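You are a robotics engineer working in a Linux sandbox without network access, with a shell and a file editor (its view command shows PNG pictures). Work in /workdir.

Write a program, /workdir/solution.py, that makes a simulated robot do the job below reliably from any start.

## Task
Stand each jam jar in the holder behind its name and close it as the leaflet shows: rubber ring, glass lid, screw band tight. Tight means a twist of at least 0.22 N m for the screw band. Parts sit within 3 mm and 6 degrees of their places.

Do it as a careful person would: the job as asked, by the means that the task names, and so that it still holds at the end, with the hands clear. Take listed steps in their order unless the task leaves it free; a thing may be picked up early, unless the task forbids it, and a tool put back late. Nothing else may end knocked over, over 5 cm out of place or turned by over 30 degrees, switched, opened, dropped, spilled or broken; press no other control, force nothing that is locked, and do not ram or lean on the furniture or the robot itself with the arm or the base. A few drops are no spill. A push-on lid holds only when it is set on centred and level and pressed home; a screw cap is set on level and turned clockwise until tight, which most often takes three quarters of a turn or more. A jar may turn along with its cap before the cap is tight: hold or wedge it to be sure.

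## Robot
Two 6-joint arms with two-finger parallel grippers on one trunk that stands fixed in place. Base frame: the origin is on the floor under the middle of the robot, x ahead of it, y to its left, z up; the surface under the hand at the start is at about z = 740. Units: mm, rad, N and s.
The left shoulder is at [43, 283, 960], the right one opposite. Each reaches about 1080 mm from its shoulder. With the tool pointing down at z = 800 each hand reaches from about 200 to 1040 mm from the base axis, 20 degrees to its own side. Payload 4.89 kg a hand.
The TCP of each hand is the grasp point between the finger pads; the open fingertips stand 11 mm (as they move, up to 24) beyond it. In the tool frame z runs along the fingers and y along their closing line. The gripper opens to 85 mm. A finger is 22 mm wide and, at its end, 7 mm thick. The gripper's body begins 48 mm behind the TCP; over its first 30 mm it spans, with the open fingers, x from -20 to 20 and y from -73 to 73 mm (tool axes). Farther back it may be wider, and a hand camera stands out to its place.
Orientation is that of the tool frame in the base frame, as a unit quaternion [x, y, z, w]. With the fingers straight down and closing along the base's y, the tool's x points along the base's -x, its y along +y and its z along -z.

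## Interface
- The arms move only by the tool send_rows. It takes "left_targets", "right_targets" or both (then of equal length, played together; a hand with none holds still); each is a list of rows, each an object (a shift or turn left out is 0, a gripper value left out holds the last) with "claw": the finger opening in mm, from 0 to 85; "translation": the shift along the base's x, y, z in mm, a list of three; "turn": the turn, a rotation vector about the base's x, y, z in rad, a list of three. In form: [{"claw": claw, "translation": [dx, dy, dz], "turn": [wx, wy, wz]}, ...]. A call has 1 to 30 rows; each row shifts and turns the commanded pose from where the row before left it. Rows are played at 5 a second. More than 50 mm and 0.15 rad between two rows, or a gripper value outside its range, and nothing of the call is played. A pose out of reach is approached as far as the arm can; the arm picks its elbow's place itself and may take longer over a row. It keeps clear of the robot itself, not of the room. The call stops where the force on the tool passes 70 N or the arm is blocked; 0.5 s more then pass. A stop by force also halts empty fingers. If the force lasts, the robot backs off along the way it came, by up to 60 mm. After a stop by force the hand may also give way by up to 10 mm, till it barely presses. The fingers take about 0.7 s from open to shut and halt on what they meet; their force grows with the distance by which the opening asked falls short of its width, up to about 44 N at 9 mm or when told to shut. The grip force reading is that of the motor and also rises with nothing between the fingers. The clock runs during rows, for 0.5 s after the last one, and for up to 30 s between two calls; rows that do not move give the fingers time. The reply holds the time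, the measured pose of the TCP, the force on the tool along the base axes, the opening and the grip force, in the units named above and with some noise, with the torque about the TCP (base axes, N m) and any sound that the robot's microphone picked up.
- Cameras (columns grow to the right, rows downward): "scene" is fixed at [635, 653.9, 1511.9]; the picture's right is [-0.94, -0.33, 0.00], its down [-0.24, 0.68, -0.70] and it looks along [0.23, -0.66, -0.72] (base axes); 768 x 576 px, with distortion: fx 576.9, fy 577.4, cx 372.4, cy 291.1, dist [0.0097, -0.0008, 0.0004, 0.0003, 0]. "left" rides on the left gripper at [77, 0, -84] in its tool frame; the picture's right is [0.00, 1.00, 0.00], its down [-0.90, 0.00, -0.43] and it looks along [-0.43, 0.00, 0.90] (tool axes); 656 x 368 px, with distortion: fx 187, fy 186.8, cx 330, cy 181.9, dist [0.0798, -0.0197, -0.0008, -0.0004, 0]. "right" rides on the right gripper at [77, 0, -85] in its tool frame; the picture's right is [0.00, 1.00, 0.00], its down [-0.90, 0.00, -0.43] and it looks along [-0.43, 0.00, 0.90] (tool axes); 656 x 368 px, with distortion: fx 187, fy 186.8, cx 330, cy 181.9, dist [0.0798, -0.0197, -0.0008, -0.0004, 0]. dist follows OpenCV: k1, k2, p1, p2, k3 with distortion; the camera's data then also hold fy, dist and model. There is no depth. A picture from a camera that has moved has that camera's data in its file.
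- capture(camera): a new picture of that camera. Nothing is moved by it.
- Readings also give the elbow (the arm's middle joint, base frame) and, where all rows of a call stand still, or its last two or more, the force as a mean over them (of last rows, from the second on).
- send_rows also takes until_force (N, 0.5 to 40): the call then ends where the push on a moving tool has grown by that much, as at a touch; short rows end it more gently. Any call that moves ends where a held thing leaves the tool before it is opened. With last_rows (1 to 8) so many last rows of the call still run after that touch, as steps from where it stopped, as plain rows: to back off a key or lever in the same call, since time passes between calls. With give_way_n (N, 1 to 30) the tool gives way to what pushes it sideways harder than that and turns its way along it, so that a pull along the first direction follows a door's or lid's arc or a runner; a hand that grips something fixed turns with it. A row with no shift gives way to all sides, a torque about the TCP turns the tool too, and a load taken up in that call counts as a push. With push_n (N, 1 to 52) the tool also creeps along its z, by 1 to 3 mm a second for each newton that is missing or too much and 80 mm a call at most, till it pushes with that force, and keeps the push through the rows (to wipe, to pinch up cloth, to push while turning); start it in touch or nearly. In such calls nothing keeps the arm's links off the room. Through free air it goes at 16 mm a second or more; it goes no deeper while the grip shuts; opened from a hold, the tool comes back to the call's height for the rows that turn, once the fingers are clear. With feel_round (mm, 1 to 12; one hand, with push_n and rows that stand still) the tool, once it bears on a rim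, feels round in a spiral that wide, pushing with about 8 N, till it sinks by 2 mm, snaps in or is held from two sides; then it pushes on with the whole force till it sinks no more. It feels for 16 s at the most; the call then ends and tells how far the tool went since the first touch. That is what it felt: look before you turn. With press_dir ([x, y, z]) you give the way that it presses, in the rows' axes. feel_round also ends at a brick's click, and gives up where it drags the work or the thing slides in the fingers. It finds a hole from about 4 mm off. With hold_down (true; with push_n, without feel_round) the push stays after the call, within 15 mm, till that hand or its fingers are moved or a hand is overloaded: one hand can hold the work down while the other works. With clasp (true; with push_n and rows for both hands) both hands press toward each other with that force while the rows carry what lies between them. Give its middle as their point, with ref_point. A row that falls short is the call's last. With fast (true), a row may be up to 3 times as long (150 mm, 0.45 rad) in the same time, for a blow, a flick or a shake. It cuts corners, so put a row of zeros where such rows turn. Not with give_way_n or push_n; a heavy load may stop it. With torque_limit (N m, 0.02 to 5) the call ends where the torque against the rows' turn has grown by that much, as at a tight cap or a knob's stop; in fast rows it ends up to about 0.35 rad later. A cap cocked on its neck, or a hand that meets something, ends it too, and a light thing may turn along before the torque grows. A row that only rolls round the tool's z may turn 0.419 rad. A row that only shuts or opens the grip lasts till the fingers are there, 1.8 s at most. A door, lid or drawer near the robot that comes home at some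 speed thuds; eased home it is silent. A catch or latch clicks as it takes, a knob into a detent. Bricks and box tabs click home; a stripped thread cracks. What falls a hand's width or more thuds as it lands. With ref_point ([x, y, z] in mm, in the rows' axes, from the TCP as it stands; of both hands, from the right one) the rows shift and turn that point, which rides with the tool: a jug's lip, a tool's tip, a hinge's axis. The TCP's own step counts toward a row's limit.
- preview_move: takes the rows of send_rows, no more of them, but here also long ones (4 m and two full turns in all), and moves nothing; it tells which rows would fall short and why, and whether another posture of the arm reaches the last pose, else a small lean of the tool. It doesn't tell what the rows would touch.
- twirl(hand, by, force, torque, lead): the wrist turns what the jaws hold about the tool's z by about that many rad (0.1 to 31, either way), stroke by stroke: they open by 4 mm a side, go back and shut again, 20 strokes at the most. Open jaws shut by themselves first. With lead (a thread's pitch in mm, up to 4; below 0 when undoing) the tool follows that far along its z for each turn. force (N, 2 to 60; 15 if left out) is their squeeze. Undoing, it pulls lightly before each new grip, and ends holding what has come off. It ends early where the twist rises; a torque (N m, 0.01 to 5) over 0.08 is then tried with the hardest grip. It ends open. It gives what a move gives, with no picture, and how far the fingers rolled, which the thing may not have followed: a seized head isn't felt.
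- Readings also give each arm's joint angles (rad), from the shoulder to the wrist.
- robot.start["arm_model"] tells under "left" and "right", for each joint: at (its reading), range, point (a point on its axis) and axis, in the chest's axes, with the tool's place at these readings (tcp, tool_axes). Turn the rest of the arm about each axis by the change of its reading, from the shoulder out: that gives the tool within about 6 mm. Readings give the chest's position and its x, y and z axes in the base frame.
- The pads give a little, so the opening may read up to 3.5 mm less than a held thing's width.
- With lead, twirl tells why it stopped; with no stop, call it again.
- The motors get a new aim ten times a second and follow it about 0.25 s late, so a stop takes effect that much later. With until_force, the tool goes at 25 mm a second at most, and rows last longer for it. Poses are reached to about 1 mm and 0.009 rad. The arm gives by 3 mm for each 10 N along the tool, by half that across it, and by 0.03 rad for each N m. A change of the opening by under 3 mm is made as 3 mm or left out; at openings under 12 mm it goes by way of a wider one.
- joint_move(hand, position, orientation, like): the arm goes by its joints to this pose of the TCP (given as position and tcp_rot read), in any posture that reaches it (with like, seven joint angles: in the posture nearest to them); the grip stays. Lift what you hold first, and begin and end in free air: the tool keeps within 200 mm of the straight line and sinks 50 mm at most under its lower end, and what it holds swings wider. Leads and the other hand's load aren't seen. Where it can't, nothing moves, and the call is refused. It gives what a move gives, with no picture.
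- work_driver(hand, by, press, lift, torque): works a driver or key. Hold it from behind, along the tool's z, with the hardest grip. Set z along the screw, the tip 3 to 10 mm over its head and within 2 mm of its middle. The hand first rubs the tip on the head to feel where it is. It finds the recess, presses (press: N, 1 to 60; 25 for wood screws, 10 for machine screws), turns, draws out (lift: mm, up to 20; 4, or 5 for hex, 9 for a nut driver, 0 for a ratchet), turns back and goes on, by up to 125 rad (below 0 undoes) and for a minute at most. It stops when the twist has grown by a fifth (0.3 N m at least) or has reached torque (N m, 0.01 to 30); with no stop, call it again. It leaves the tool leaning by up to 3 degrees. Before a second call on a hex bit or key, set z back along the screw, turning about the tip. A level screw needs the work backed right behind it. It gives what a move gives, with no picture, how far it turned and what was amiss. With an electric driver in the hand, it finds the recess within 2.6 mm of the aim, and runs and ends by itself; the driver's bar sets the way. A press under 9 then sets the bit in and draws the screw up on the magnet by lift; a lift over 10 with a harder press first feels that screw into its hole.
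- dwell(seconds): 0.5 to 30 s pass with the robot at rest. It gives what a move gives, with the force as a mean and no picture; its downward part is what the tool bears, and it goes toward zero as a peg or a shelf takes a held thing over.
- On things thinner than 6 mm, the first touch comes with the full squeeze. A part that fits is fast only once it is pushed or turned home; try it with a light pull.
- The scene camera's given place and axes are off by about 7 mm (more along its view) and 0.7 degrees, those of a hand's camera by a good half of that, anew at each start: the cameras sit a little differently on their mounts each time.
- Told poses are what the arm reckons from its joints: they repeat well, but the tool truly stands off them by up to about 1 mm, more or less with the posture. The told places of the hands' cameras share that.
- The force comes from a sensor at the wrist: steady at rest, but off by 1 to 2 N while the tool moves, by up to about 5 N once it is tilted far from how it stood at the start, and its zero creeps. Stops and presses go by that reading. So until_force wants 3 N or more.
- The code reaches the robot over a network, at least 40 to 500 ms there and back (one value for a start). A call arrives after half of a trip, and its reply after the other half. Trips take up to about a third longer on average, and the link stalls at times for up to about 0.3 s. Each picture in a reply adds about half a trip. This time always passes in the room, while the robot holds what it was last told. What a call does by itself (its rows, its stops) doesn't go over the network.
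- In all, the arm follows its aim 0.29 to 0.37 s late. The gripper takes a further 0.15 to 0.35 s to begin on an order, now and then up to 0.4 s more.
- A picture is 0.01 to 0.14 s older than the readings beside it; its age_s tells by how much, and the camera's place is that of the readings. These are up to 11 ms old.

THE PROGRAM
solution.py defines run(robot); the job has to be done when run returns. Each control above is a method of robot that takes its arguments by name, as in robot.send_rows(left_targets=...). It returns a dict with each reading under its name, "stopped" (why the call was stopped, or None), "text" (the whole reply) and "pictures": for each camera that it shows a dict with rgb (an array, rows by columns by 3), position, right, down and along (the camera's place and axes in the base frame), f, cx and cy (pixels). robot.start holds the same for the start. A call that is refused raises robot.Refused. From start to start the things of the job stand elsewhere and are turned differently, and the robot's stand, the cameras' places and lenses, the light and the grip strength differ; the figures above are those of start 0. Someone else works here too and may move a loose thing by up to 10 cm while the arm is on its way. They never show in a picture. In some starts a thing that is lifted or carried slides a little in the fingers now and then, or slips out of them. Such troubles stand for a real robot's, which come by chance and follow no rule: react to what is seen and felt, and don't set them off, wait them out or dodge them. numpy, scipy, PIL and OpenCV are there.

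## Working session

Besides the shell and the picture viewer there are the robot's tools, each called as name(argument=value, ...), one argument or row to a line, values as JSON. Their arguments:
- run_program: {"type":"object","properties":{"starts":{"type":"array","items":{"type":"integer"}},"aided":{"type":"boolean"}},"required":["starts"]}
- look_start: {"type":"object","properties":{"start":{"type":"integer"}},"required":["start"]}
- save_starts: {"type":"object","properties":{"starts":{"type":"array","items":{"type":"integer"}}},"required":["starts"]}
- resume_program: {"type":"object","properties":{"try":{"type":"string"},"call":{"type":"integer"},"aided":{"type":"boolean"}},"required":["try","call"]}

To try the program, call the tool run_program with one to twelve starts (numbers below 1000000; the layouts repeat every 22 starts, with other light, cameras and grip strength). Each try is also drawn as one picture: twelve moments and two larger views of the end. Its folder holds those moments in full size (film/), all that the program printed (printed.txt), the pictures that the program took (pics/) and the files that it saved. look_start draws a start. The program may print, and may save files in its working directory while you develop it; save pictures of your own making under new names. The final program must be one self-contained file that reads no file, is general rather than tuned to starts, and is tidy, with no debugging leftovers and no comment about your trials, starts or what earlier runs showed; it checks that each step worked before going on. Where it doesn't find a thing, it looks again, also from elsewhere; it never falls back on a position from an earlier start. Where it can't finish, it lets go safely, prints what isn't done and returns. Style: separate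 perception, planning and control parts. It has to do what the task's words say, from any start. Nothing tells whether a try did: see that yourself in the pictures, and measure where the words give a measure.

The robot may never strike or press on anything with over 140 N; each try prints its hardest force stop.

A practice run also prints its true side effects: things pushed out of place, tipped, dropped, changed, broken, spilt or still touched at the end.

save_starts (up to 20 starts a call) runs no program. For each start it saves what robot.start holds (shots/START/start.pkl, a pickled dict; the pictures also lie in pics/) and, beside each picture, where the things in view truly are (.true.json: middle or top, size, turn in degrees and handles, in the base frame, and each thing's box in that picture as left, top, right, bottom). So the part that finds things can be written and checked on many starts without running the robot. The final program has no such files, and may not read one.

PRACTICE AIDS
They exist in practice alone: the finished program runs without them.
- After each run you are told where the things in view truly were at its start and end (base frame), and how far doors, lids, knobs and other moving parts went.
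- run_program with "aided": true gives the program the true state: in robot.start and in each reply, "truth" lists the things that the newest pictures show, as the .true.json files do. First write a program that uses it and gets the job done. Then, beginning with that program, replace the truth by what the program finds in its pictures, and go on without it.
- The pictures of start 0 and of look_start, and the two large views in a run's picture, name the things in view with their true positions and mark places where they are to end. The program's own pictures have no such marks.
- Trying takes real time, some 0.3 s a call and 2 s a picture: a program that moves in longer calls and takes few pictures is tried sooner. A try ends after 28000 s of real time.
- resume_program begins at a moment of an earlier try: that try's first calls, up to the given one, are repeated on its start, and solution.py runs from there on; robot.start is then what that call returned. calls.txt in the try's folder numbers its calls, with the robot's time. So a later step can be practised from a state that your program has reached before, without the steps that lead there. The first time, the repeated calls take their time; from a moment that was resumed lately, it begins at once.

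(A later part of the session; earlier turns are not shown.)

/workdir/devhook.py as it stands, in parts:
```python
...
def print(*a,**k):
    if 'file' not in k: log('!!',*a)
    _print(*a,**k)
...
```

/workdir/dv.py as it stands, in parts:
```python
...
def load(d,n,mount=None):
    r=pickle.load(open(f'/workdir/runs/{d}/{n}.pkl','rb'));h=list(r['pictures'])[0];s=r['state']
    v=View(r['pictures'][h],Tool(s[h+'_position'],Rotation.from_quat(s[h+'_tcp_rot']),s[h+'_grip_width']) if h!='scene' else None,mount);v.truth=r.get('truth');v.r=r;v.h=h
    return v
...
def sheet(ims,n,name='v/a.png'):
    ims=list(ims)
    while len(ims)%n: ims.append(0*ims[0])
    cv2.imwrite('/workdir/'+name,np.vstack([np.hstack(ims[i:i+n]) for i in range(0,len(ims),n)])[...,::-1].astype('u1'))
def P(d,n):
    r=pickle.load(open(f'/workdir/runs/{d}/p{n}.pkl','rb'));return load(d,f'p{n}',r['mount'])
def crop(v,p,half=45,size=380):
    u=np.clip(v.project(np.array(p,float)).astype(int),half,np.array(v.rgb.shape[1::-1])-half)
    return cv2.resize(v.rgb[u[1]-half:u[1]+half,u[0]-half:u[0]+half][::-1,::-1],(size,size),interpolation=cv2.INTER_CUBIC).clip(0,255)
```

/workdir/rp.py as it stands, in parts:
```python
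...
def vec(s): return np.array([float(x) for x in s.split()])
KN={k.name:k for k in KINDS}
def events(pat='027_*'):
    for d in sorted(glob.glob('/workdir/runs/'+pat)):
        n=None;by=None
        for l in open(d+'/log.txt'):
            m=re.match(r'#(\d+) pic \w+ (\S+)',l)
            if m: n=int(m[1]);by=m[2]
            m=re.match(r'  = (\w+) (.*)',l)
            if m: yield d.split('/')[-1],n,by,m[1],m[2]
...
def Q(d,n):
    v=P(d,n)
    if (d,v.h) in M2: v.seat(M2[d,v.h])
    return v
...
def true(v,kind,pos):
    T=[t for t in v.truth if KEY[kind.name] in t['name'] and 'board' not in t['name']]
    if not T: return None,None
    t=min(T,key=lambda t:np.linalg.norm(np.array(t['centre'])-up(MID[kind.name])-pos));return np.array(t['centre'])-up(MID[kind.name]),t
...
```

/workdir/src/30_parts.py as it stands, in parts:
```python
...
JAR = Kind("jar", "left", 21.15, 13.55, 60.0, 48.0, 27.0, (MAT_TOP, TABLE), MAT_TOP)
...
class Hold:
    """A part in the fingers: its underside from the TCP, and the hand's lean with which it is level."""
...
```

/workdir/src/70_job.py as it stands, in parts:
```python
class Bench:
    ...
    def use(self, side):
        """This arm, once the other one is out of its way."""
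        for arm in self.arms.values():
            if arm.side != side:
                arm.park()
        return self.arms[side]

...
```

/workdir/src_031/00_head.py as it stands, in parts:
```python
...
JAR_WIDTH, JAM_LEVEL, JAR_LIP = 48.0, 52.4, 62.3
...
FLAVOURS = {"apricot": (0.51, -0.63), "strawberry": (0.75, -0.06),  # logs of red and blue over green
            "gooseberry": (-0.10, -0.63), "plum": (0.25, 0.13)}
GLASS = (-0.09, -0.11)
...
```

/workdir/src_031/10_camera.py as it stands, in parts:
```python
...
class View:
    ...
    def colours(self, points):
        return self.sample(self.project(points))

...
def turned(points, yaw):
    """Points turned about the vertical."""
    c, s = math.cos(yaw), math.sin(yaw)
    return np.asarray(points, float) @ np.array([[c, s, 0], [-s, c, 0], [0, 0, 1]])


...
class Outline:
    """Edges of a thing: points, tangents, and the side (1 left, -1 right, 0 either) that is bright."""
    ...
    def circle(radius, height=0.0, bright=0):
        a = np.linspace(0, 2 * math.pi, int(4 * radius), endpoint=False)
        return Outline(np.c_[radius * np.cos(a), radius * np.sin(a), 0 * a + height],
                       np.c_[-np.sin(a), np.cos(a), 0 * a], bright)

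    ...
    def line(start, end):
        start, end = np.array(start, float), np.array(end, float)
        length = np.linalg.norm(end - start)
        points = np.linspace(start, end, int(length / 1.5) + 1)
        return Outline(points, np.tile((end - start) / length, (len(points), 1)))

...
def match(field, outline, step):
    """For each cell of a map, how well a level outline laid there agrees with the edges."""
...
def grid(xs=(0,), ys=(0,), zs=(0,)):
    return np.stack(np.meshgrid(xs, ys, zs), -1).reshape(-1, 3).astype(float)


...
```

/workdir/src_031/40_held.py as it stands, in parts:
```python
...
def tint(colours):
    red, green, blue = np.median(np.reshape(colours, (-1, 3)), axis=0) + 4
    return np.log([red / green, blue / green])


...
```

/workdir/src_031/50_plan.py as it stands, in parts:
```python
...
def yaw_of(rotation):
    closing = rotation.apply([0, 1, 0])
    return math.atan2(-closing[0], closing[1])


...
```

```bash
cd /workdir; cat src/30_parts.py src/50_plan.py; cat dv.py rp.py
```

```text
@dataclass(frozen=True)
class Kind:
    """A kind of part. Heights count from its underside (a lid's: of its disc)."""
    name: str
    side: str       # the hand on whose side it is laid out
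    radius: float   # of its top face
    hole: float
    height: float   # of its top face
    width: float    # between the fingers
    pinch: float    # height of the fingertips when they take it
    rests: tuple    # heights on which it may lie, the usual one first
    seat: float     # height at which it belongs in the holder


JAR = Kind("jar", "left", 21.15, 13.55, 60.0, 48.0, 27.0, (MAT_TOP, TABLE), MAT_TOP)
RING = Kind("rubber ring", "left", 21.1, 16.6, 4.0, 42.2, -5.5,
            (MAT_TOP + 8, MAT_TOP, TABLE, HOLDER_TOP), JAR.seat + 60)
LID = Kind("glass lid", "right", 20.9, 0.0, 7.5, 42.2, 1.5,
           (MAT_TOP, MAT_TOP + 6, TABLE + 6, HOLDER_TOP + 6), JAR.seat + 64)
BAND = Kind("screw band", "right", 23.55, 14.95, 20.7, 49.5, 5.0, (MAT_TOP, TABLE, HOLDER_TOP), JAR.seat + 53)
KINDS = (JAR, RING, LID, BAND)


@dataclass
class Part:
    kind: Kind
    position: np.ndarray
    share: float = 1.0
    yaw: float = 0.0
    slope: float = 0.0      # of a leaning ring, which rises in the direction of its yaw

    @property
    def on_holder(self):
        return self.position[2] >= HOLDER_TOP


@dataclass
class Hold:
    """A part in the fingers: its underside from the TCP, and the hand's lean with which it is level."""
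    kind: Kind
    offset: np.ndarray
    lean: float
    width: float


def facing(eye, radius, height):
    """The near and the far arc of a circle, as seen from the eye."""
    circle = Outline.circle(radius, height)
    near = circle.points[:, :2] @ eye[:2] > radius ** 2
    return circle.only(near), circle.only(~near)


def floor_arc(eye, radius, low, high):
    """What shows of a hole's lower edge through its upper one."""
    circle = Outline.circle(radius, low)
    through = circle.points + (eye - circle.points) * (high - low) / (eye[2] - low)
    return circle.only(np.hypot(through[:, 0], through[:, 1]) < radius)


def mouth_outline(eye):
    """The edge of the jam in a jar, and the mouth's lip where it shows apart from that or hides it."""
    lip = Outline.circle(JAR.hole, JAR_LIP)
    behind = lip.points + (lip.points - eye) * (JAR_LIP - JAM_LEVEL) / (eye[2] - JAR_LIP)
    gap = np.hypot(behind[:, 0], behind[:, 1]) - JAR.hole
    return floor_arc(eye, JAR.hole, JAM_LEVEL, JAR_LIP) + lip.only((gap < 0) | (gap > 2.5))


def top_face(kind):
    outline = Outline.circle(kind.radius, kind.height)
    return outline + Outline.circle(kind.hole, kind.height) if kind.hole else outline


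def part_outline(kind, eye, held=False):
    """The edges that a part shows to an eye, whose place is given from the part's underside."""
    if kind is JAR:
        return Outline.circle(kind.radius, kind.height) + mouth_outline(eye) + facing(eye, 20.6, 48)[0]
    if not held:
        return top_face(kind)
    if kind is LID:
        return top_face(kind) + Outline.circle(kind.width / 2) + facing(eye, LID_PLUG, 0)[1]
    return (facing(eye, kind.radius, kind.height)[1] + facing(eye, kind.width / 2, 0)[0]
            + facing(eye, kind.hole, kind.height)[0]
            + floor_arc(eye, kind.hole, 0 if kind is RING else kind.height - 8, kind.height))


def ring_colour(view, position, radius, height):
    return np.median(view.colours(Outline.circle(radius, height).points + position), axis=0) + 1


def looks_like(view, kind, position):
    """Whether the colours of the top face and of its middle are those of this kind."""
    red, green, blue = face = ring_colour(view, position, 19.0, kind.height)
    core = ring_colour(view, position, 6.0, kind.height - 4)
    glare = face.min() > 215
    if kind is RING:
        return red > 1.35 * green and core[0] < 1.25 * core[1]
    if kind is BAND:
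        return (glare or blue < 0.8 * green < 0.92 * red < 1.5 * green) and core.sum() < 0.75 * face.sum()
    glass = glare or (red < 1.08 * green and blue > 0.75 * green)
    plain = np.ptp(core / face) < 0.22 * np.max(core / face) and core.sum() > 0.8 * face.sum()
    return glass and (plain or kind is JAR)


def measure(view, kind, position, spread):
    """The part that lies within about spread of this position, at the same height."""
    outline = part_outline(kind, view.origin - position).at(position)
    steps = np.linspace(-spread, spread, 15)
    shifts = grid(steps, steps)
    start = shifts[agreement(view, outline, shifts).argmax()]
    shift, share = fit(view, lambda pose: outline.at([*pose, 0]), start[:2], (2, 1.5))
    return Part(kind, position + [*shift, 0], share)


def measure_leaning(view, position):
    """The ring near this position, whichever way it leans."""
    def shape(pose):
        outline = part_outline(RING, view.origin - position, True).tilted(*pose[3:])
        return outline.at(position + pose[:3])

    shifts, fits = grid(np.arange(-15, 15.1, 1.5), np.arange(-15, 15.1, 1.5)), []
    for direction in np.radians(np.arange(0, 360, 45)):
        tilt = turned([16, 0, 0], direction)[:2]
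        shift = shifts[agreement(view, shape(np.r_[0, 0, 0, tilt]), shifts).argmax()]
        fits.append(fit(view, shape, np.r_[shift, tilt], (3, 2, 1.5)))
    pose, share = max(fits, key=lambda item: item[1] - 0.003 * np.linalg.norm(item[0][2:]))
    return Part(RING, position + pose[:3], share, math.atan2(pose[3], -pose[4]),
                math.radians(math.hypot(*pose[3:])))


def find_parts(view, kind, rests):
    """All parts of this kind that the picture shows on these heights, the clearest first."""
    step, found = 1.5, []
    low = np.maximum(WORK_AREA[0], view.origin[:2] - [200, 300])
    high = np.minimum(WORK_AREA[1], view.origin[:2] + [300, 300])
    for rest in rests:
        image, points, valid = view.plan(low, high, rest + kind.height, step)
        score = match(edge_field(image, valid), top_face(kind), step)
        for peak in peaks(score, points, 0.2, 15)[:10]:
            part = measure(view, kind, peak - up(kind.height), 6 if kind is JAR else 2)
            least = {JAR: 0.55, RING: 0.4}.get(kind, 0.7) if rest == kind.rests[0] else 0.68
            if part.share > least and looks_like(view, kind, part.position):
                found.append(part)
    found.sort(key=lambda part: -part.share - 0.15 * (part.position[2] == kind.rests[0]))
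    return [part for index, part in enumerate(found)
            if all(distance(part.position, other.position) > 30 for other in found[:index])]


def jar_body(eye):
    """The level edges on the faces that a square jar turns to the eye, and its upright outer edges."""
    lines = []
    for quarter in range(4):
        yaw = quarter * math.pi / 2
        ahead, beside = turned(eye, -yaw)[:2]
        if ahead > 34:
            lines += [Outline.line((24, -16, z), (24, 16, z)).at([0, 0, 0], yaw) for z in (3.5, 9, 20, 39.5)]
        else:
            lines.append(Outline.line((23, -16, 44), (23, 16, 44)).at([0, 0, 0], yaw))
    return sum(lines[1:], lines[0])


def jar_yaw(view, position):
    """The turn of a standing jar, up to quarter turns."""
    yaws = np.radians(np.arange(-45, 45, 2.0))
    scores = [agreement(view, jar_body(turned(view.origin - position, -yaw)).at(position, yaw),
                        grid((-0.7, 0, 0.7))).max() for yaw in yaws]
    return float(yaws[np.argmax(scores)])


# ================================================================== planning

def hand_rotation(yaw=0.0, lean=0.0):
    """Fingers down and closing along y, leaned outwards about that line, then turned by yaw."""
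    return Rotation.from_euler("ZY", [yaw, math.pi - lean])


def yaw_of(rotation):
    closing = rotation.apply([0, 1, 0])
    return math.atan2(-closing[0], closing[1])


def straight_rows(shift, start, end, step):
    """Rows for a straight move that starts and ends softly and never winds the wrist past its back."""
    yaws = yaw_of(start), yaw_of(end)
    first, last = (Rotation.from_euler("z", -yaw) * r for yaw, r in zip(yaws, (start, end)))
    tilt, sweep = (last * first.inv()).as_rotvec(), yaws[1] - yaws[0]
    count = math.ceil(max(np.linalg.norm(shift) / step, (np.linalg.norm(tilt) + abs(sweep)) / 0.14, 1))
    marks = np.r_[0, (np.arange(count) + 0.5) / count, 1] if count > 1 else np.array([0.0, 1.0])
    poses = [Rotation.from_euler("z", yaws[0] + mark * sweep) * Rotation.from_rotvec(mark * tilt) * first
             for mark in marks]
    return [{"translation": (shift * part).tolist(), "turn": (after * before.inv()).as_rotvec().tolist()}
            for part, before, after in zip(np.diff(marks), poses, poses[1:])]


def in_reach(side, position, rotation):
    """Whether the arm gets there with its elbow still a little bent."""
    sign = SIDES[side]
    z = rotation.apply([0, 0, 1])
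    wrist = np.asarray(position) - HAND_LENGTH * z - [SHOULDER[0], sign * SHOULDER[1], SHOULDER[2]]
    swing = math.atan2(wrist[1], wrist[0]) + sign * math.asin(ARM_OFFSET / math.hypot(*wrist[:2]))
    across = np.array([-math.sin(swing), math.cos(swing), 0])
    link = np.cross(z, across)
    span = wrist - WRIST_LINK * link / np.linalg.norm(link)
    return np.linalg.norm(span - across * (span @ across)) < ARM_SPAN


def least_lean(side, positions, yaw=0.0, most=40):
    """The smallest lean with which all these positions are in reach, or None."""
    for degrees in range(most + 1):
        rotation = hand_rotation(yaw, math.radians(degrees))
        if all(in_reach(side, position, rotation) for position in positions):
            return math.radians(degrees)
    return None


def tip_drop(opening, lean=0.0):
    """How far the lowest corner of a finger lies below the TCP."""
    return fingertip(opening) * math.cos(lean) + FINGER_WIDTH / 2 * abs(math.sin(lean))


def reachable(side, position, rotation):
    """This position, or the nearest one towards the shoulder that the arm reaches."""
    position = np.array(position, float)
    inwards = np.array([SHOULDER[0], SIDES[side] * SHOULDER[1], position[2]]) - position
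    while not in_reach(side, position, rotation):
        position += 0.005 * inwards
    return position


def box_distance(points, size, corner=0.0):
    """Distance of points from a rounded rectangle about the origin, below 0 inside it."""
    beyond = np.abs(np.asarray(points)[..., :2]) - (np.array(size) / 2 - corner)
    return np.linalg.norm(np.maximum(beyond, 0), axis=-1) + np.minimum(beyond.max(-1), 0) - corner


@dataclass
class Grasp:
    position: np.ndarray
    yaw: float
    lean: float
    opening: float
    width: float
    merit: float


def plan_grasps(side, part, neighbours):
    """The ways to take a part, best first: within reach, upright, with room for the fingers.

    A ring that is off its peg leaves no room for the fingers below it, and is taken by its wall,
    where that is highest.
    """
    kind, grasps, usual = part.kind, [], part.position[2] == part.kind.rests[0]
    yaws = part.yaw + np.radians([0, 90, -90] if kind is JAR else range(-90, 91, 15))
    pinch = kind.pinch if usual else max(kind.pinch, 0.3)
    if kind is RING and not usual:
        width, ways = RING_WALL, [(-kind.hole, 24), (kind.hole, 24)]
    else:
        width, ways = kind.width, [(0, kind.width + 14), (0, kind.width + 8)]
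    for yaw, (aside, opening) in itertools.product(yaws[np.abs(yaws) < STROKE + 0.3], ways):
        rise = part.slope * aside * math.sin(part.yaw - yaw)
        tips = part.position[2] + pinch + rise
        tcp = np.r_[part.position[:2], tips + fingertip(width)] + turned([0, aside, 0], yaw)
        lean = least_lean(side, [tcp, tcp + up(CLEAR - min(tips, part.position[2]))], yaw, 25)
        if lean is None:
            continue
        room = min([box_distance(turned(other.position - tcp, -yaw), (FINGER_WIDTH, opening + 22))
                    - 0.55 * other.kind.width for other in neighbours], default=99)
        tcp[2] = tips + tip_drop(width, lean)
        tcp -= turned([(tcp[2] - part.position[2] - kind.height * 0.6) * math.tan(lean), 0, 0], yaw)
        merit = min(room, 8) + 0.3 * (opening - width) - 20 * lean - abs(yaw) + 3 * rise
        grasps.append(Grasp(tcp, yaw, lean, opening, width, merit))
    return sorted(grasps, key=lambda grasp: -grasp.merit)


def slide_clearance(start, end, mats):
    """The least gap between the holder and the mats on a straight slide between poses (x, y, yaw)."""
    corners = grid((-0.5, 0.5), (-0.5, 0.5))
    rounded = corners * [HOLDER_SIZE[0] - 2 * HOLDER_CORNER, HOLDER_SIZE[1] - 2 * HOLDER_CORNER, 0]
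    gap = 99.0
    for (x, y, yaw), (mat_x, mat_y, mat_yaw) in itertools.product(np.linspace(start, end, 16), mats):
        apart = np.array([x - mat_x, y - mat_y, 0])
        own = box_distance(turned(turned(rounded, yaw) + apart, -mat_yaw), MAT_SIZE, 8) - HOLDER_CORNER
        other = box_distance(turned(turned(corners * [*MAT_SIZE, 0], mat_yaw) - apart, -yaw),
                             HOLDER_SIZE, HOLDER_CORNER) + 3
        gap = min(gap, own.min(), other.min())
    return gap


def plan_draw(holder, mats):
    """Two poses by which the holder comes to the work place: a small step aside, then straight."""
    def merit(path):
        aside, end = path
        return min(slide_clearance(aside, end, mats), 9) - 0.04 * abs(end[1]) - 0.1 * abs(aside[1] - holder.y)

    return max(((np.array([holder.x, holder.y + step, holder.yaw]), np.array([WORK_X, y, holder.yaw]))
                for step in range(-12, 13, 3) for y in range(-60, 61, 15)), key=merit)


def plan_return(holder, home, mats):
    """The next push towards home: its direction against the holder's axis, and the pose it ends in."""
    here = np.array([holder.x, holder.y, holder.yaw])

    def push_from(start):
        options = []
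        for short, step in itertools.product((0, 10, 20), range(-16, 17, 4)):
            end = np.array([home.x - short, home.y + step, holder.yaw + np.clip(home.yaw - holder.yaw, -0.5, 0.5)])
            heading = math.atan2(end[1] - start[1], max(end[0] - start[0], 1))
            slant = max(abs(heading - start[2]), abs(heading - end[2]))
            options.append((min(slide_clearance(start, end, mats), 8) - 0.15 * math.hypot(short, step)
                            - 100 * max(slant - 0.25, 0), end))
        return max(options, key=lambda option: option[0])

    merit, end = push_from(here)
    if merit < 0:
        starts = [here + [0, step, 0] for step in range(-180, 181, 15) if step]
        starts = [start for start in starts if slide_clearance(here, start, mats) > 2]
        merits = [push_from(start)[0] - 0.01 * distance(start, here) for start in starts]
        if starts and max(merits) > merit + 3:
            start = starts[int(np.argmax(merits))]
            return math.copysign(math.pi / 2, start[1] - here[1]), start
    return 0.0, end


import pickle,glob,sys,time
for f in sorted(glob.glob('/workdir/src/*.py')): exec(compile(open(f).read(),f,'exec'))
np.set_printoptions(precision=2,suppress=True,linewidth=200)
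SETS=('006_start13','007_start2','007_start5','007_start8','007_start17')
def load(d,n,mount=None):
    r=pickle.load(open(f'/workdir/runs/{d}/{n}.pkl','rb'));h=list(r['pictures'])[0];s=r['state']
    v=View(r['pictures'][h],Tool(s[h+'_position'],Rotation.from_quat(s[h+'_tcp_rot']),s[h+'_grip_width']) if h!='scene' else None,mount);v.truth=r.get('truth');v.r=r;v.h=h
    return v
def tr(v,n): return [t for t in v.truth if n in t['name']]
def draw(v,outl,k=3,box=None):
    im=cv2.resize(v.rgb.astype('u1'),None,fx=k,fy=k,interpolation=cv2.INTER_CUBIC)
    uv=(v.project(outl.points)+.5)*k-.5
    for p,s in zip(uv,v.sees(outl.points)): cv2.circle(im,(int(round(p[0])),int(round(p[1]))),1 if k>3 else 0,(0,0,255) if s else (255,0,255),-1)
    if box: c=np.clip(uv.mean(0).astype(int),box//2,np.array(im.shape[1::-1])-box//2);im=im[c[1]-box//2:c[1]+box//2,c[0]-box//2:c[0]+box//2]
    return im[::-1,::-1]
def sheet(ims,n,name='v/a.png'):
    ims=list(ims)
    while len(ims)%n: ims.append(0*ims[0])
    cv2.imwrite('/workdir/'+name,np.vstack([np.hstack(ims[i:i+n]) for i in range(0,len(ims),n)])[...,::-1].astype('u1'))
def P(d,n):
    r=pickle.load(open(f'/workdir/runs/{d}/p{n}.pkl','rb'));return load(d,f'p{n}',r['mount'])
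def crop(v,p,half=45,size=380):
    u=np.clip(v.project(np.array(p,float)).astype(int),half,np.array(v.rgb.shape[1::-1])-half)
    return cv2.resize(v.rgb[u[1]-half:u[1]+half,u[0]-half:u[0]+half][::-1,::-1],(size,size),interpolation=cv2.INTER_CUBIC).clip(0,255)
# replay helper: yields (dir, picture number, function, line, previous lines) from logs
from dv import *
import re
def vec(s): return np.array([float(x) for x in s.split()])
KN={k.name:k for k in KINDS}
def events(pat='027_*'):
    for d in sorted(glob.glob('/workdir/runs/'+pat)):
        n=None;by=None
        for l in open(d+'/log.txt'):
            m=re.match(r'#(\d+) pic \w+ (\S+)',l)
            if m: n=int(m[1]);by=m[2]
            m=re.match(r'  = (\w+) (.*)',l)
            if m: yield d.split('/')[-1],n,by,m[1],m[2]
def holds(pat='027_*'):
    last=None
    for d,n,by,f,t in events(pat):
        if f=='measure_closely' and t!='None': k=KN[t.split(' [')[0]];last=None
        if f=='measure_hold':
            m=re.match(r'(.*) off \[(.*?)\] d \[(.*?)\] lean (\S+) dl (\S+)',t)
            if m:
                k=KN[m[1]];h=Hold(k,vec(m[2])-vec(m[3]),math.radians(float(m[4])-float(m[5])),k.width);last=Hold(k,vec(m[2]),math.radians(float(m[4])),k.width)
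                yield d,n,h,last
            elif last: yield d,n,last,None
import os
M2=pickle.load(open('/workdir/mounts2.pkl','rb')) if os.path.exists('/workdir/mounts2.pkl') else {}
def Q(d,n):
    v=P(d,n)
    if (d,v.h) in M2: v.seat(M2[d,v.h])
    return v
KEY={'jar':'jam jar','rubber ring':'ring','glass lid':'lid','screw band':'band'};MID={'jar':31,'rubber ring':2,'glass lid':1,'screw band':10}
def true(v,kind,pos):
    T=[t for t in v.truth if KEY[kind.name] in t['name'] and 'board' not in t['name']]
    if not T: return None,None
    t=min(T,key=lambda t:np.linalg.norm(np.array(t['centre'])-up(MID[kind.name])-pos));return np.array(t['centre'])-up(MID[kind.name]),t
def radial(v,o,c):
    """median radial offset (mm) of the picture's edge from outline o about centre c"""
    t=trace(v,o,2);out=(o.points-c)*[1,1,0];out/=np.linalg.norm(out,axis=1,keepdims=True)
    sc=((v.project(o.points+out)-v.project(o.points))*t[1]).sum(1);w=(t[2]>0.4)&(np.abs(sc)>.3)
    return -np.median(misfit(v,o.points,t)[w]/t[2][w]/sc[w]) if w.sum()>8 else np.nan
```

```bash
cd /workdir; for s in 14 20; do echo == $s; grep -n "read_jar\|read_names\|!!" runs/031_start$s/log.txt | head -30 | cut -c1-200; done; grep -n "!!" runs/031_start15/log.txt | cut -c1-200 | head -20
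```

```text
== 14
46:  = read_names ['gooseberry', 'plum', 'apricot', 'strawberry']
64:  = read_names ['gooseberry', 'plum', 'apricot', 'strawberry']
81:  = read_jar ('gooseberry', True)
116:  = read_jar ('plum', False)
150:  = read_jar ('plum', True)
151:!! Setback: a second jar looks like plum.
177:  = read_jar ('apricot', False)
213:  = read_jar ('plum', False)
214:!! Setback: a second jar looks like plum.
238:  = read_jar ('plum', False)
239:!! Setback: a second jar looks like plum.
266:  = read_jar ('plum', True)
267:!! Setback: a second jar looks like plum.
296:  = read_jar ('plum', False)
297:!! Setback: a second jar looks like plum.
322:  = read_jar ('plum', False)
323:!! Setback: a second jar looks like plum.
349:  = read_jar ('plum', True)
350:!! Setback: a second jar looks like plum.
374:  = read_jar ('plum', False)
375:!! Setback: a second jar looks like plum.
402:  = read_jar ('plum', False)
403:!! Setback: a second jar looks like plum.
596:!! Setback: the right hand did not arrive (stopped in row 5 (right hand): the held thing left the tool; the commanded pose is now the measured one).
867:!! Not done: strawberry: no jar; strawberry: no rubber ring; strawberry: no glass lid; strawberry: no screw band
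== 20
19:!! Setback: the fingers missed the holder's pockets.
58:  = read_names ['gooseberry', 'plum', 'apricot', 'strawberry']
76:  = read_names ['gooseberry', 'plum', 'apricot', 'strawberry']
95:  = read_jar ('plum', True)
129:  = read_jar ('apricot', True)
162:  = read_jar ('gooseberry', True)
195:  = read_jar ('plum', True)
196:!! Setback: a second jar looks like plum.
224:  = read_jar ('plum', False)
225:!! Setback: a second jar looks like plum.
257:  = read_jar ('strawberry', False)
816:!! All four jars stand closed behind their names.
107:!! Setback: a jar cannot be taken where it was seen.
303:!! Setback: a rubber ring slipped out of the fingers.
352:!! Setback: the pocket for apricot now holds jar.
421:!! Setback: no rubber ring was found.
454:!! Setback: no rubber ring was found.
487:!! Setback: no rubber ring was found.
520:!! Setback: no rubber ring was found.
553:!! Setback: no rubber ring was found.
586:!! Setback: no rubber ring was found.
619:!! Setback: no rubber ring was found.
652:!! Setback: no rubber ring was found.
967:!! Not done: strawberry: no rubber ring; strawberry: no glass lid; strawberry: no screw band
```

```bash
cd /workdir; cat > t38.py <<'E'
from rp import *
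import sys
# collect all read_jar cases: picture, hold, true flavour
cases=[]
for pat in ('02[1-9]_*','03*'):
    last=None
    for d,n,by,f,t in events(pat):
        if f=='measure_hold':
            m=re.match(r'(.*) off \[(.*?)\] d \[(.*?)\] lean (\S+) dl (\S+)',t)
            if m: k=KN[m[1]];last=Hold(k,vec(m[2]),math.radians(float(m[4])),k.width)
        if f=='read_jar':
            v=Q(d,n);pos=v.tool.position+turned(last.offset,yaw_of(v.tool.rotation))
            p,T=true(v,JAR,pos)
            if T is None: continue
            cases.append((d,n,last.offset,last.lean,T['name'],T['yaw'],t))
pickle.dump(cases,open('jarcases.pkl','wb'))
print(len(cases))
for d,n,off,lean,name,yaw,t in cases:
    v=Q(d,n);h=Hold(JAR,off,lean,48)
    def front(heights):
        points = grid((-JAR_WIDTH / 2,), np.arange(-13.0, 13.5), heights) + h.offset
        return v.colours(turned(points, yaw_of(v.tool.rotation)) + v.tool.position)
    jam=front(np.arange(42.0, 46.5))
    ds=sorted((np.linalg.norm(tint(jam)-FLAVOURS[k]),k) for k in FLAVOURS)
    if ds[0][0]>0.2 or name[:4]!=ds[0][1][:4]: print(d,n,name[:10],t,tint(jam),np.median(jam,0),round(ds[0][0],2),round(ds[1][0],2))
E
python3 t38.py
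```

```text
Traceback (most recent call last):
  File "/workdir/t38.py", line 7, in <module>
    for d,n,by,f,t in events(pat):
                      ~~~~~~^^^^^
  File "/workdir/rp.py", line 9, in events
    for l in open(d+'/log.txt'):
             ~~~~^^^^^^^^^^^^^^
FileNotFoundError: [Errno 2] No such file or directory: '/workdir/runs/029_start1/log.txt'
```

```bash
cd /workdir; sed -i "s|        n=None;by=None|        n=None;by=None\n        if not os.path.exists(d+'/log.txt'): continue|; s|^import re$|import re,os|" rp.py; python3 t38.py
```

```text
119
025_start0 125 strawberry ('strawberry', True) [ 0.52 -0.09] [45.01 24.99 22.4 ] 0.23 0.35
025_start13 61 strawberry ('strawberry', True) [ 0.55 -0.14] [42.79 23.08 19.6 ] 0.22 0.4
025_start13 118 plum jam j ('plum', True) [ 0.12 -0.06] [33.75 29.45 27.39] 0.23 0.61
025_start2 90 strawberry ('strawberry', True) [ 0.53 -0.12] [56.38 31.64 27.65] 0.23 0.37
025_start2 131 apricot ja ('apricot', True) [ 0.46 -0.43] [71.08 43.45 26.96] 0.21 0.47
027_start10 87 apricot ja ('apricot', False) [ 0.47 -0.42] [89.97 54.61 34.55] 0.21 0.45
027_start10 116 strawberry ('strawberry', True) [ 0.52 -0.08] [41.5  23.16 21.14] 0.23 0.34
027_start10 145 gooseberry ('gooseberry', True) [-0.03 -0.35] [34.08 35.22 23.73] 0.29 0.55
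027_start14 61 strawberry ('strawberry', False) [ 0.5  -0.06] [59.69 34.72 32.55] 0.25 0.31
027_start14 119 gooseberry ('gooseberry', True) [-0.14 -0.35] [35.08 40.78 27.54] 0.28 0.62
027_start14 144 apricot ja ('apricot', False) [ 0.32 -0.41] [78.43 55.81 35.75] 0.29 0.48
027_start14 169 plum jam j ('plum', False) [-0.01  0.02] [44.66 45.12 46.31] 0.28 0.66
027_start20 104 plum jam j ('plum', False) [-0.12 -0.14] [ 90.08 101.66  87.63] 0.46 0.49
027_start20 143 gooseberry ('gooseberry', False) [-0.16 -0.23] [ 90.59 107.2   84.29] 0.4 0.55
027_start20 173 strawberry ('strawberry', True) [-0.04 -0.16] [101.57 105.68  89.73] 0.41 0.48
027_start20 201 apricot ja ('apricot', False) [-0.03 -0.19] [127.67 132.05 108.08] 0.43 0.44
027_start20 233 plum jam j ('plum', False) [-0.03 -0.09] [138.28 142.29 129.29] 0.36 0.54
027_start20 264 gooseberry ('gooseberry', False) [-0.08 -0.15] [147.46 159.7  136.67] 0.43 0.48
027_start20 298 plum jam j ('plum', False) [-0.13 -0.15] [ 98.12 112.75  96.8 ] 0.47 0.48
027_start20 328 apricot ja ('plum', False) [ 0.01 -0.17] [160.92 158.47 132.7 ] 0.38 0.47
027_start20 358 gooseberry ('gooseberry', False) [-0.12 -0.19] [120.36 136.15 111.44] 0.44 0.49
027_start20 398 plum jam j ('plum', False) [-0.03 -0.12] [141.24 146.21 129.76] 0.38 0.52
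027_start20 428 gooseberry ('gooseberry', False) [-0.12 -0.18] [124.92 141.15 117.66] 0.45 0.48
027_start20 459 gooseberry ('gooseberry', False) [-0.07 -0.15] [146.67 156.96 134.25] 0.42 0.48
027_start3 61 strawberry ('strawberry', True) [ 0.53 -0.11] [48.77 27.17 23.98] 0.23 0.36
031_start14 64 gooseberry ('gooseberry', True) [-0.14 -0.35] [32.05 37.53 25.25] 0.28 0.62
031_start14 91 strawberry ('plum', False) [ 0.45 -0.09] [54.69 33.32 30.25] 0.3 0.3
031_start14 117 plum jam j ('plum', True) [0.06 0.05] [33.63 31.46 33.35] 0.21 0.7
031_start14 137 apricot ja ('apricot', False) [ 0.32 -0.41] [85.73 61.29 39.52] 0.3 0.47
031_start14 165 plum jam j ('plum', False) [-0.01  0.02] [50.76 51.08 52.07] 0.28 0.65
031_start14 204 plum jam j ('plum', True) [0.05 0.04] [30.73 29.18 30.62] 0.22 0.69
031_start14 227 plum jam j ('plum', False) [-0.    0.04] [49.52 49.67 51.74] 0.27 0.67
031_start14 284 plum jam j ('plum', False) [-0.01  0.02] [48.74 49.49 50.48] 0.29 0.65
031_start18 91 gooseberry ('gooseberry', True) [-0.05 -0.42] [33.25 35.01 21.68] 0.22 0.6
031_start18 117 strawberry ('strawberry', True) [ 0.54 -0.12] [53.79 29.51 25.82] 0.21 0.38
031_start20 101 apricot ja ('apricot', True) [ 0.44 -0.36] [62.46 38.75 25.81] 0.28 0.43
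031_start20 151 strawberry ('plum', True) [ 0.44 -0.1 ] [44.42 27.2  24.28] 0.3 0.31
031_start20 173 strawberry ('plum', False) [ 0.38 -0.11] [78.35 52.34 46.4 ] 0.27 0.37
031_start20 198 strawberry ('strawberry', False) [ 1.04 -0.06] [128.51  43.    40.46] 0.29 0.78
031_start21 94 strawberry ('strawberry', True) [ 0.52 -0.18] [58.17 32.96 26.76] 0.26 0.41
031_start21 118 plum jam j ('plum', True) [ 0.25 -0.09] [50.9  38.73 35.11] 0.22 0.5
031_start21 142 apricot ja ('apricot', True) [ 0.48 -0.42] [73.13 43.71 27.27] 0.21 0.45
031_start3 65 strawberry ('strawberry', True) [ 0.54 -0.12] [48.15 26.37 22.96] 0.22 0.38
031_start6 147 strawberry ('strawberry', False) [ 0.52 -0.1 ] [48.83 27.3  24.3 ] 0.23 0.36
031_start9 63 strawberry ('strawberry', True) [ 0.47 -0.15] [44.17 26.16 21.95] 0.3 0.36
031_start9 87 gooseberry ('gooseberry', True) [-0.   -0.45] [42.69 42.91 26.04] 0.21 0.55
```

```bash
cd /workdir; cat > t39.py <<'E'
from rp import *
cases=pickle.load(open('jarcases.pkl','rb'))
want=[('031_start14',n) for n in (64,91,117,137,165)]+[('031_start20',n) for n in (101,151,173,198)]+[('031_start9',63),('027_start14',61),('027_start20',104)]
ims=[]
for d,n,off,lean,name,yaw,t in cases:
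    if (d,n) in want:
        v=Q(d,n);Y=yaw_of(v.tool.rotation)
        p=turned(off+[-24,0,35],Y)+v.tool.position
        im=crop(v,p,70,400).copy()
        cv2.putText(im,f'{d[9:]} {n} {name[:6]}',(5,20),0,.6,(255,255,0),2)
        ims.append(im)
sheet(ims,4)
E
python3 t39.py
```

```text
(no output)
```

View /workdir/v/a.png

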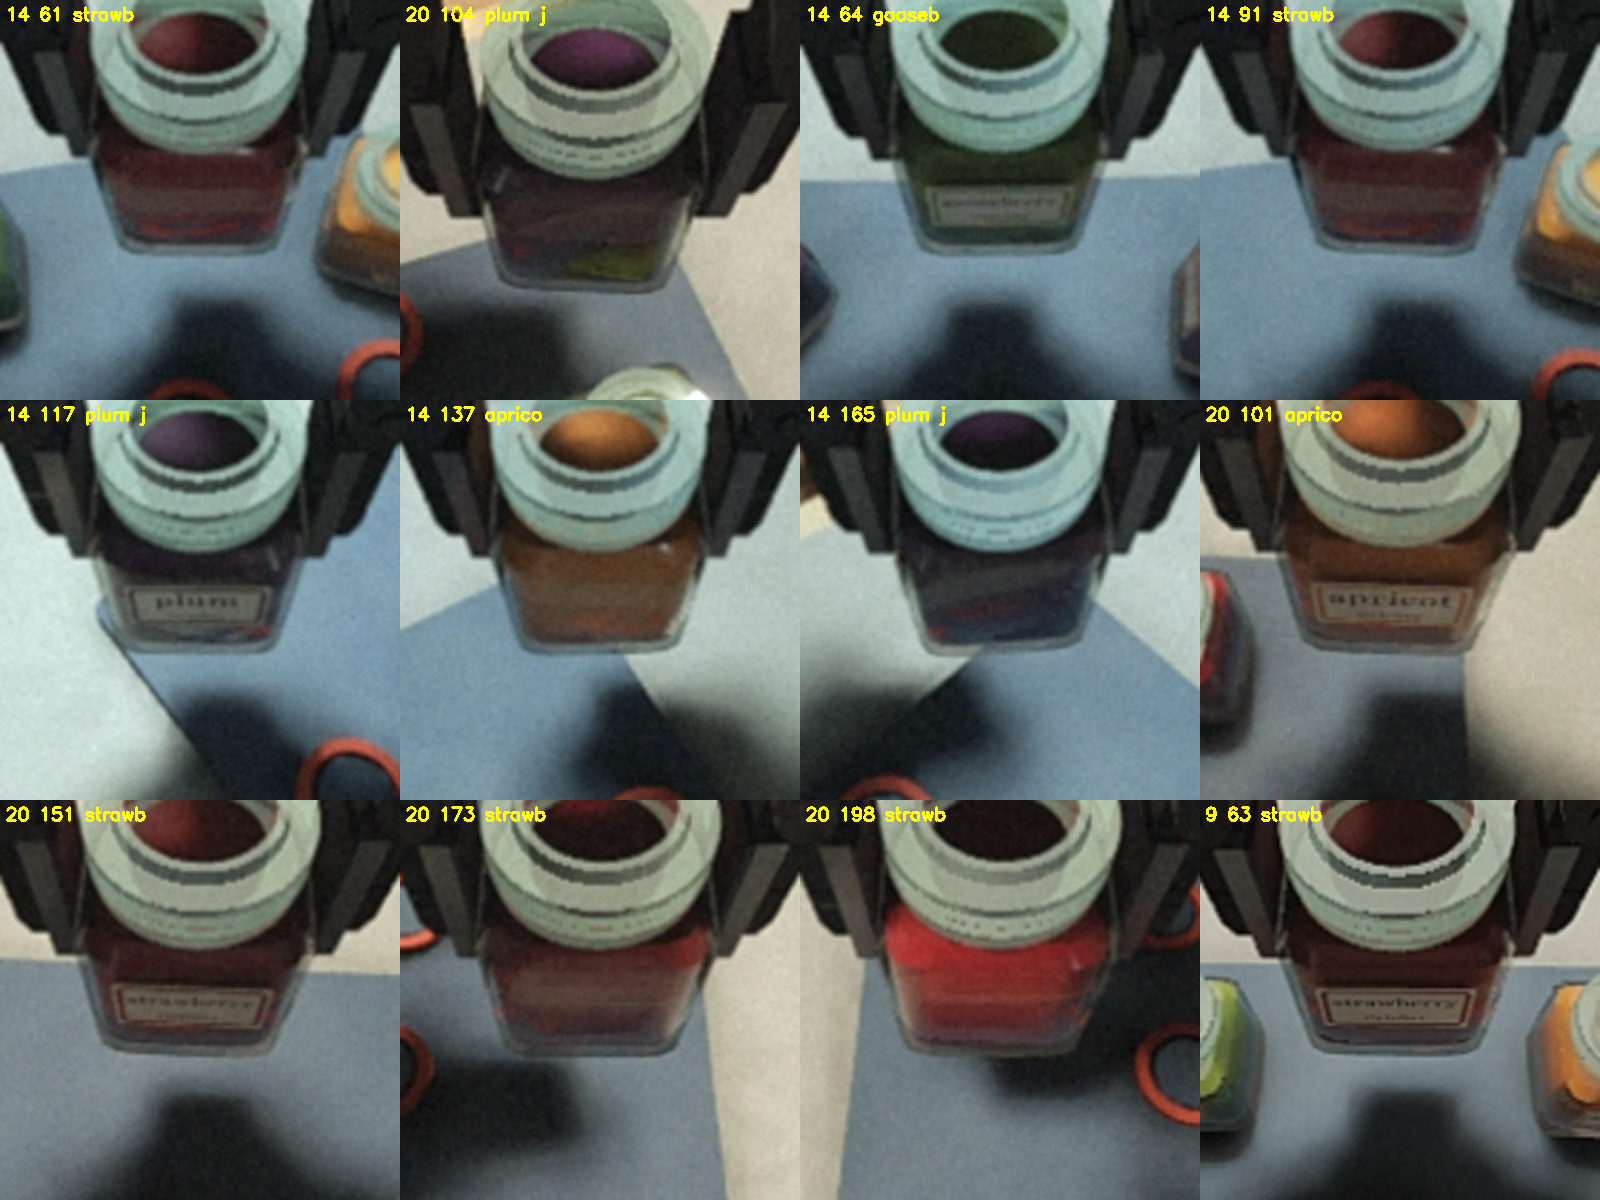

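```bash
cd /workdir; cat > t40.py <<'E'
from rp import *
import matplotlib;matplotlib.use('Agg');import matplotlib.pyplot as plt
cases=pickle.load(open('jarcases.pkl','rb'))
C={'stra':'r','plum':'purple','apri':'orange','goos':'g'}
fig,ax=plt.subplots(2,2,figsize=(14,12));ax=ax.ravel()
for d,n,off,lean,name,yaw,t in cases:
    if d=='027_start20': v=P(d,n)
    else: v=Q(d,n) if d[:3]!='027' else P(d,n)
    Y=yaw_of(v.tool.rotation)
    W=lambda p: v.colours(turned(p+off,Y)+v.tool.position)
    jam=W(grid((-24,), np.arange(-13.0, 13.5), np.arange(42.0, 46.5)))
    mouth=W(grid(np.arange(3,10.), np.arange(-6.0, 6.5), (JAM_LEVEL,)))
    glass=W(Outline.circle(18.5,60).points)
    c=C[name[:4]]
    ax[0].plot(*tint(jam),'.',c=c);ax[1].plot(*tint(mouth),'.',c=c)
    ax[2].plot(*(tint(jam)-tint(glass)),'.',c=c);ax[3].plot(*(tint(mouth)-tint(glass)),'.',c=c)
for a in ax: a.grid();a.set_aspect('equal')
plt.savefig('v/a.png',dpi=80)
E
python3 t40.py
```

```text
Traceback (most recent call last):
  File "/workdir/t40.py", line 2, in <module>
    import matplotlib;matplotlib.use('Agg');import matplotlib.pyplot as plt
    ^^^^^^^^^^^^^^^^^
ModuleNotFoundError: No module named 'matplotlib'
```

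View /workdir/v/a.png

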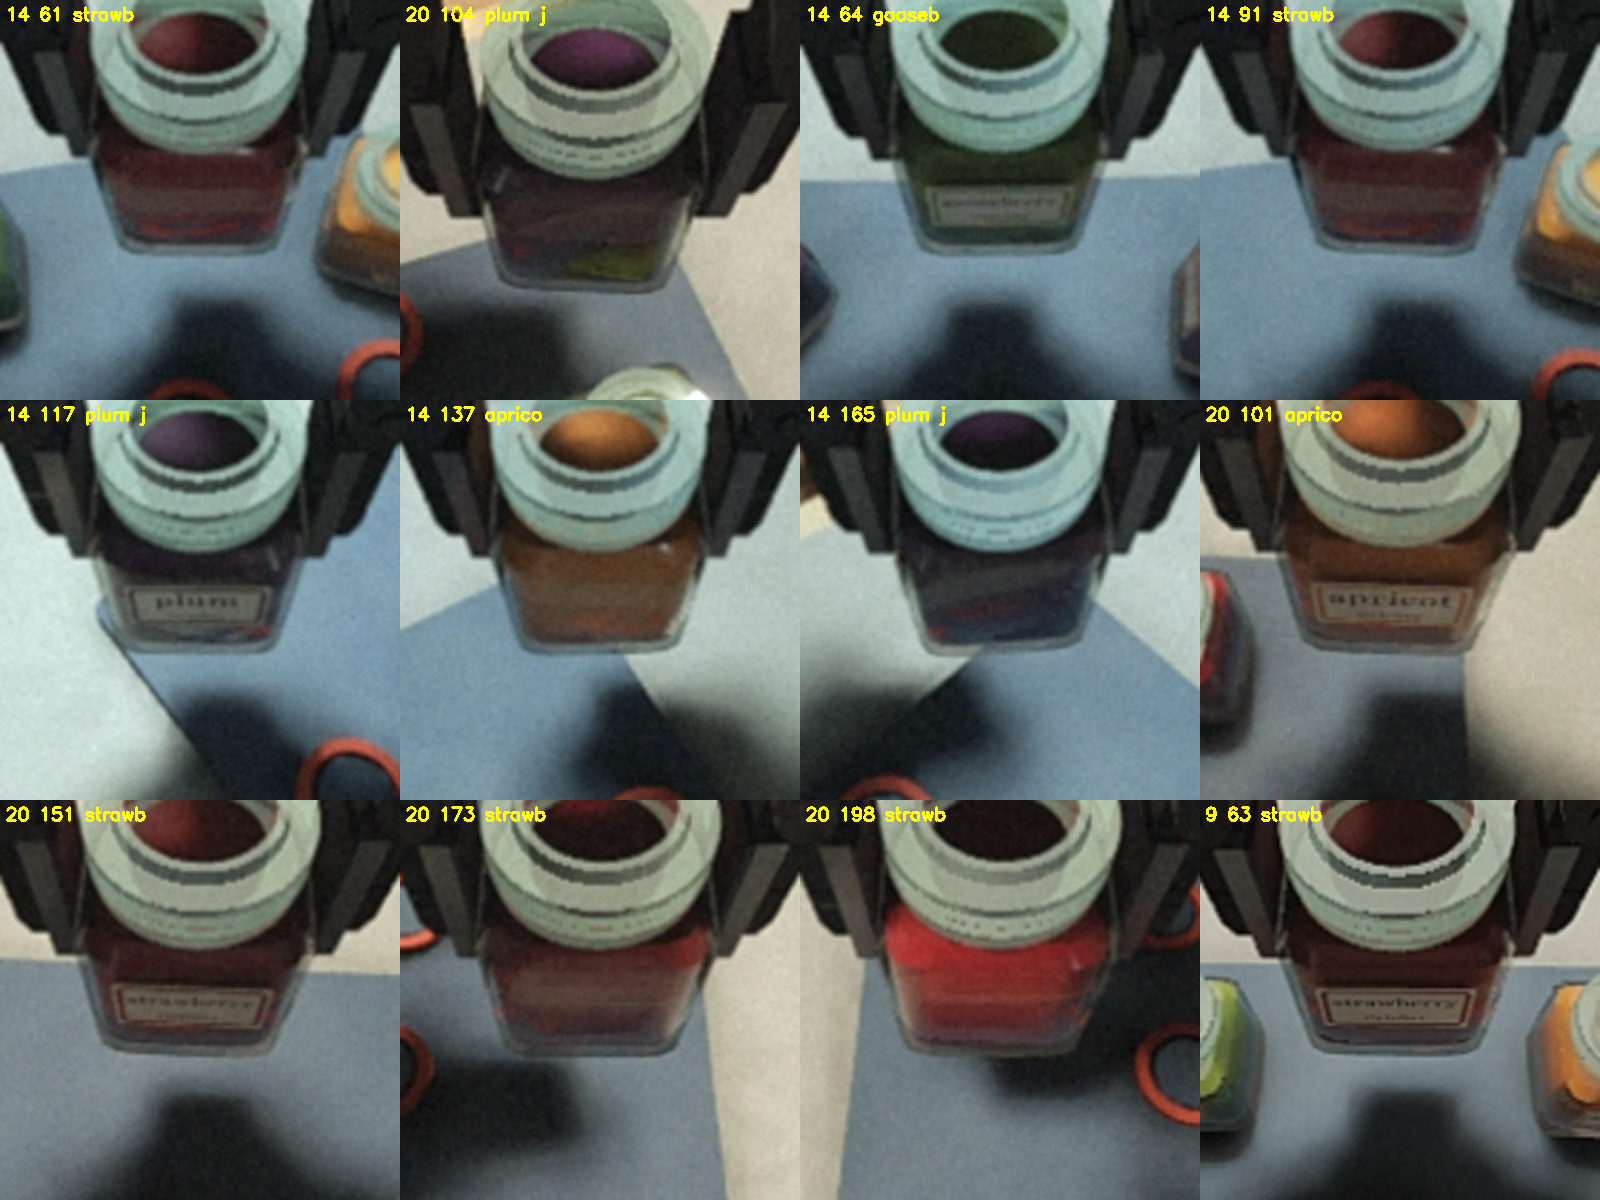

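```bash
cd /workdir; cat > t40.py <<'E'
from rp import *
cases=pickle.load(open('jarcases.pkl','rb'))
C={'stra':(255,0,0),'plum':(150,0,200),'apri':(255,160,0),'goos':(0,160,0)}
ims=[np.full((500,500,3),255,'u1') for _ in range(4)]
U=lambda t:(int(130+220*t[0]),int(170-220*t[1]))
for im in ims:
    for g in np.arange(-1.5,2,.5):
        cv2.line(im,U((g,-2)),U((g,2)),(0,0,0) if g==0 else (200,200,200));cv2.line(im,U((-2,g)),U((2,g)),(0,0,0) if g==0 else (200,200,200))
H={}
for d,n,off,lean,name,yaw,t in cases:
    v=P(d,n)
    Y=yaw_of(v.tool.rotation)
    W=lambda p: v.colours(turned(p+off,Y)+v.tool.position)
    jam=W(grid((-24,), np.arange(-13.0, 13.5), np.arange(42.0, 46.5)))
    mouth=W(grid(np.arange(3,10.), np.arange(-6.0, 6.5), (JAM_LEVEL,)))
    glass=W(Outline.circle(18.5,60).points)
    c=C[name[:4]]
    for i,(im,x) in enumerate(zip(ims,(tint(jam),tint(mouth),tint(jam)-tint(glass)+GLASS,tint(mouth)-tint(glass)+GLASS))):
        cv2.circle(im,U(x),3,c,-1);H.setdefault((i,name[:4]),[]).append(np.degrees(np.arctan2(x[1],x[0])))
for k in sorted(H): print(k,np.round(np.percentile(H[k],[0,10,50,90,100])))
sheet(ims,2)
E
python3 t40.py
```

```text
(0, 'apri') [-107.  -52.  -46.  -42.  -39.]
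(0, 'goos') [-115. -112.  -96.  -92.  -88.]
(0, 'plum') [-133.  -16.   11.   67.  127.]
(0, 'stra') [-108.  -17.  -11.   -6.   -3.]
(1, 'apri') [-110.  -53.  -45.  -36.  148.]
(1, 'goos') [-112. -104.  -93.  -80.  -61.]
(1, 'plum') [-60.  -9.  25.  49.  76.]
(1, 'stra') [-71. -13.  -6.  -2.   1.]
(2, 'apri') [-54. -50. -46. -40. 164.]
(2, 'goos') [-165. -119.  -96.  -93.  -66.]
(2, 'plum') [-155.  -30.    4.   29.   59.]
(2, 'stra') [-149.  -17.  -11.   -7.    1.]
(3, 'apri') [-153.  -51.  -45.  -35.  177.]
(3, 'goos') [-143.  -99.  -95.  -83.  -40.]
(3, 'plum') [-48.   1.  20.  32.  39.]
(3, 'stra') [-89. -12.  -6.  -1.   3.]
```

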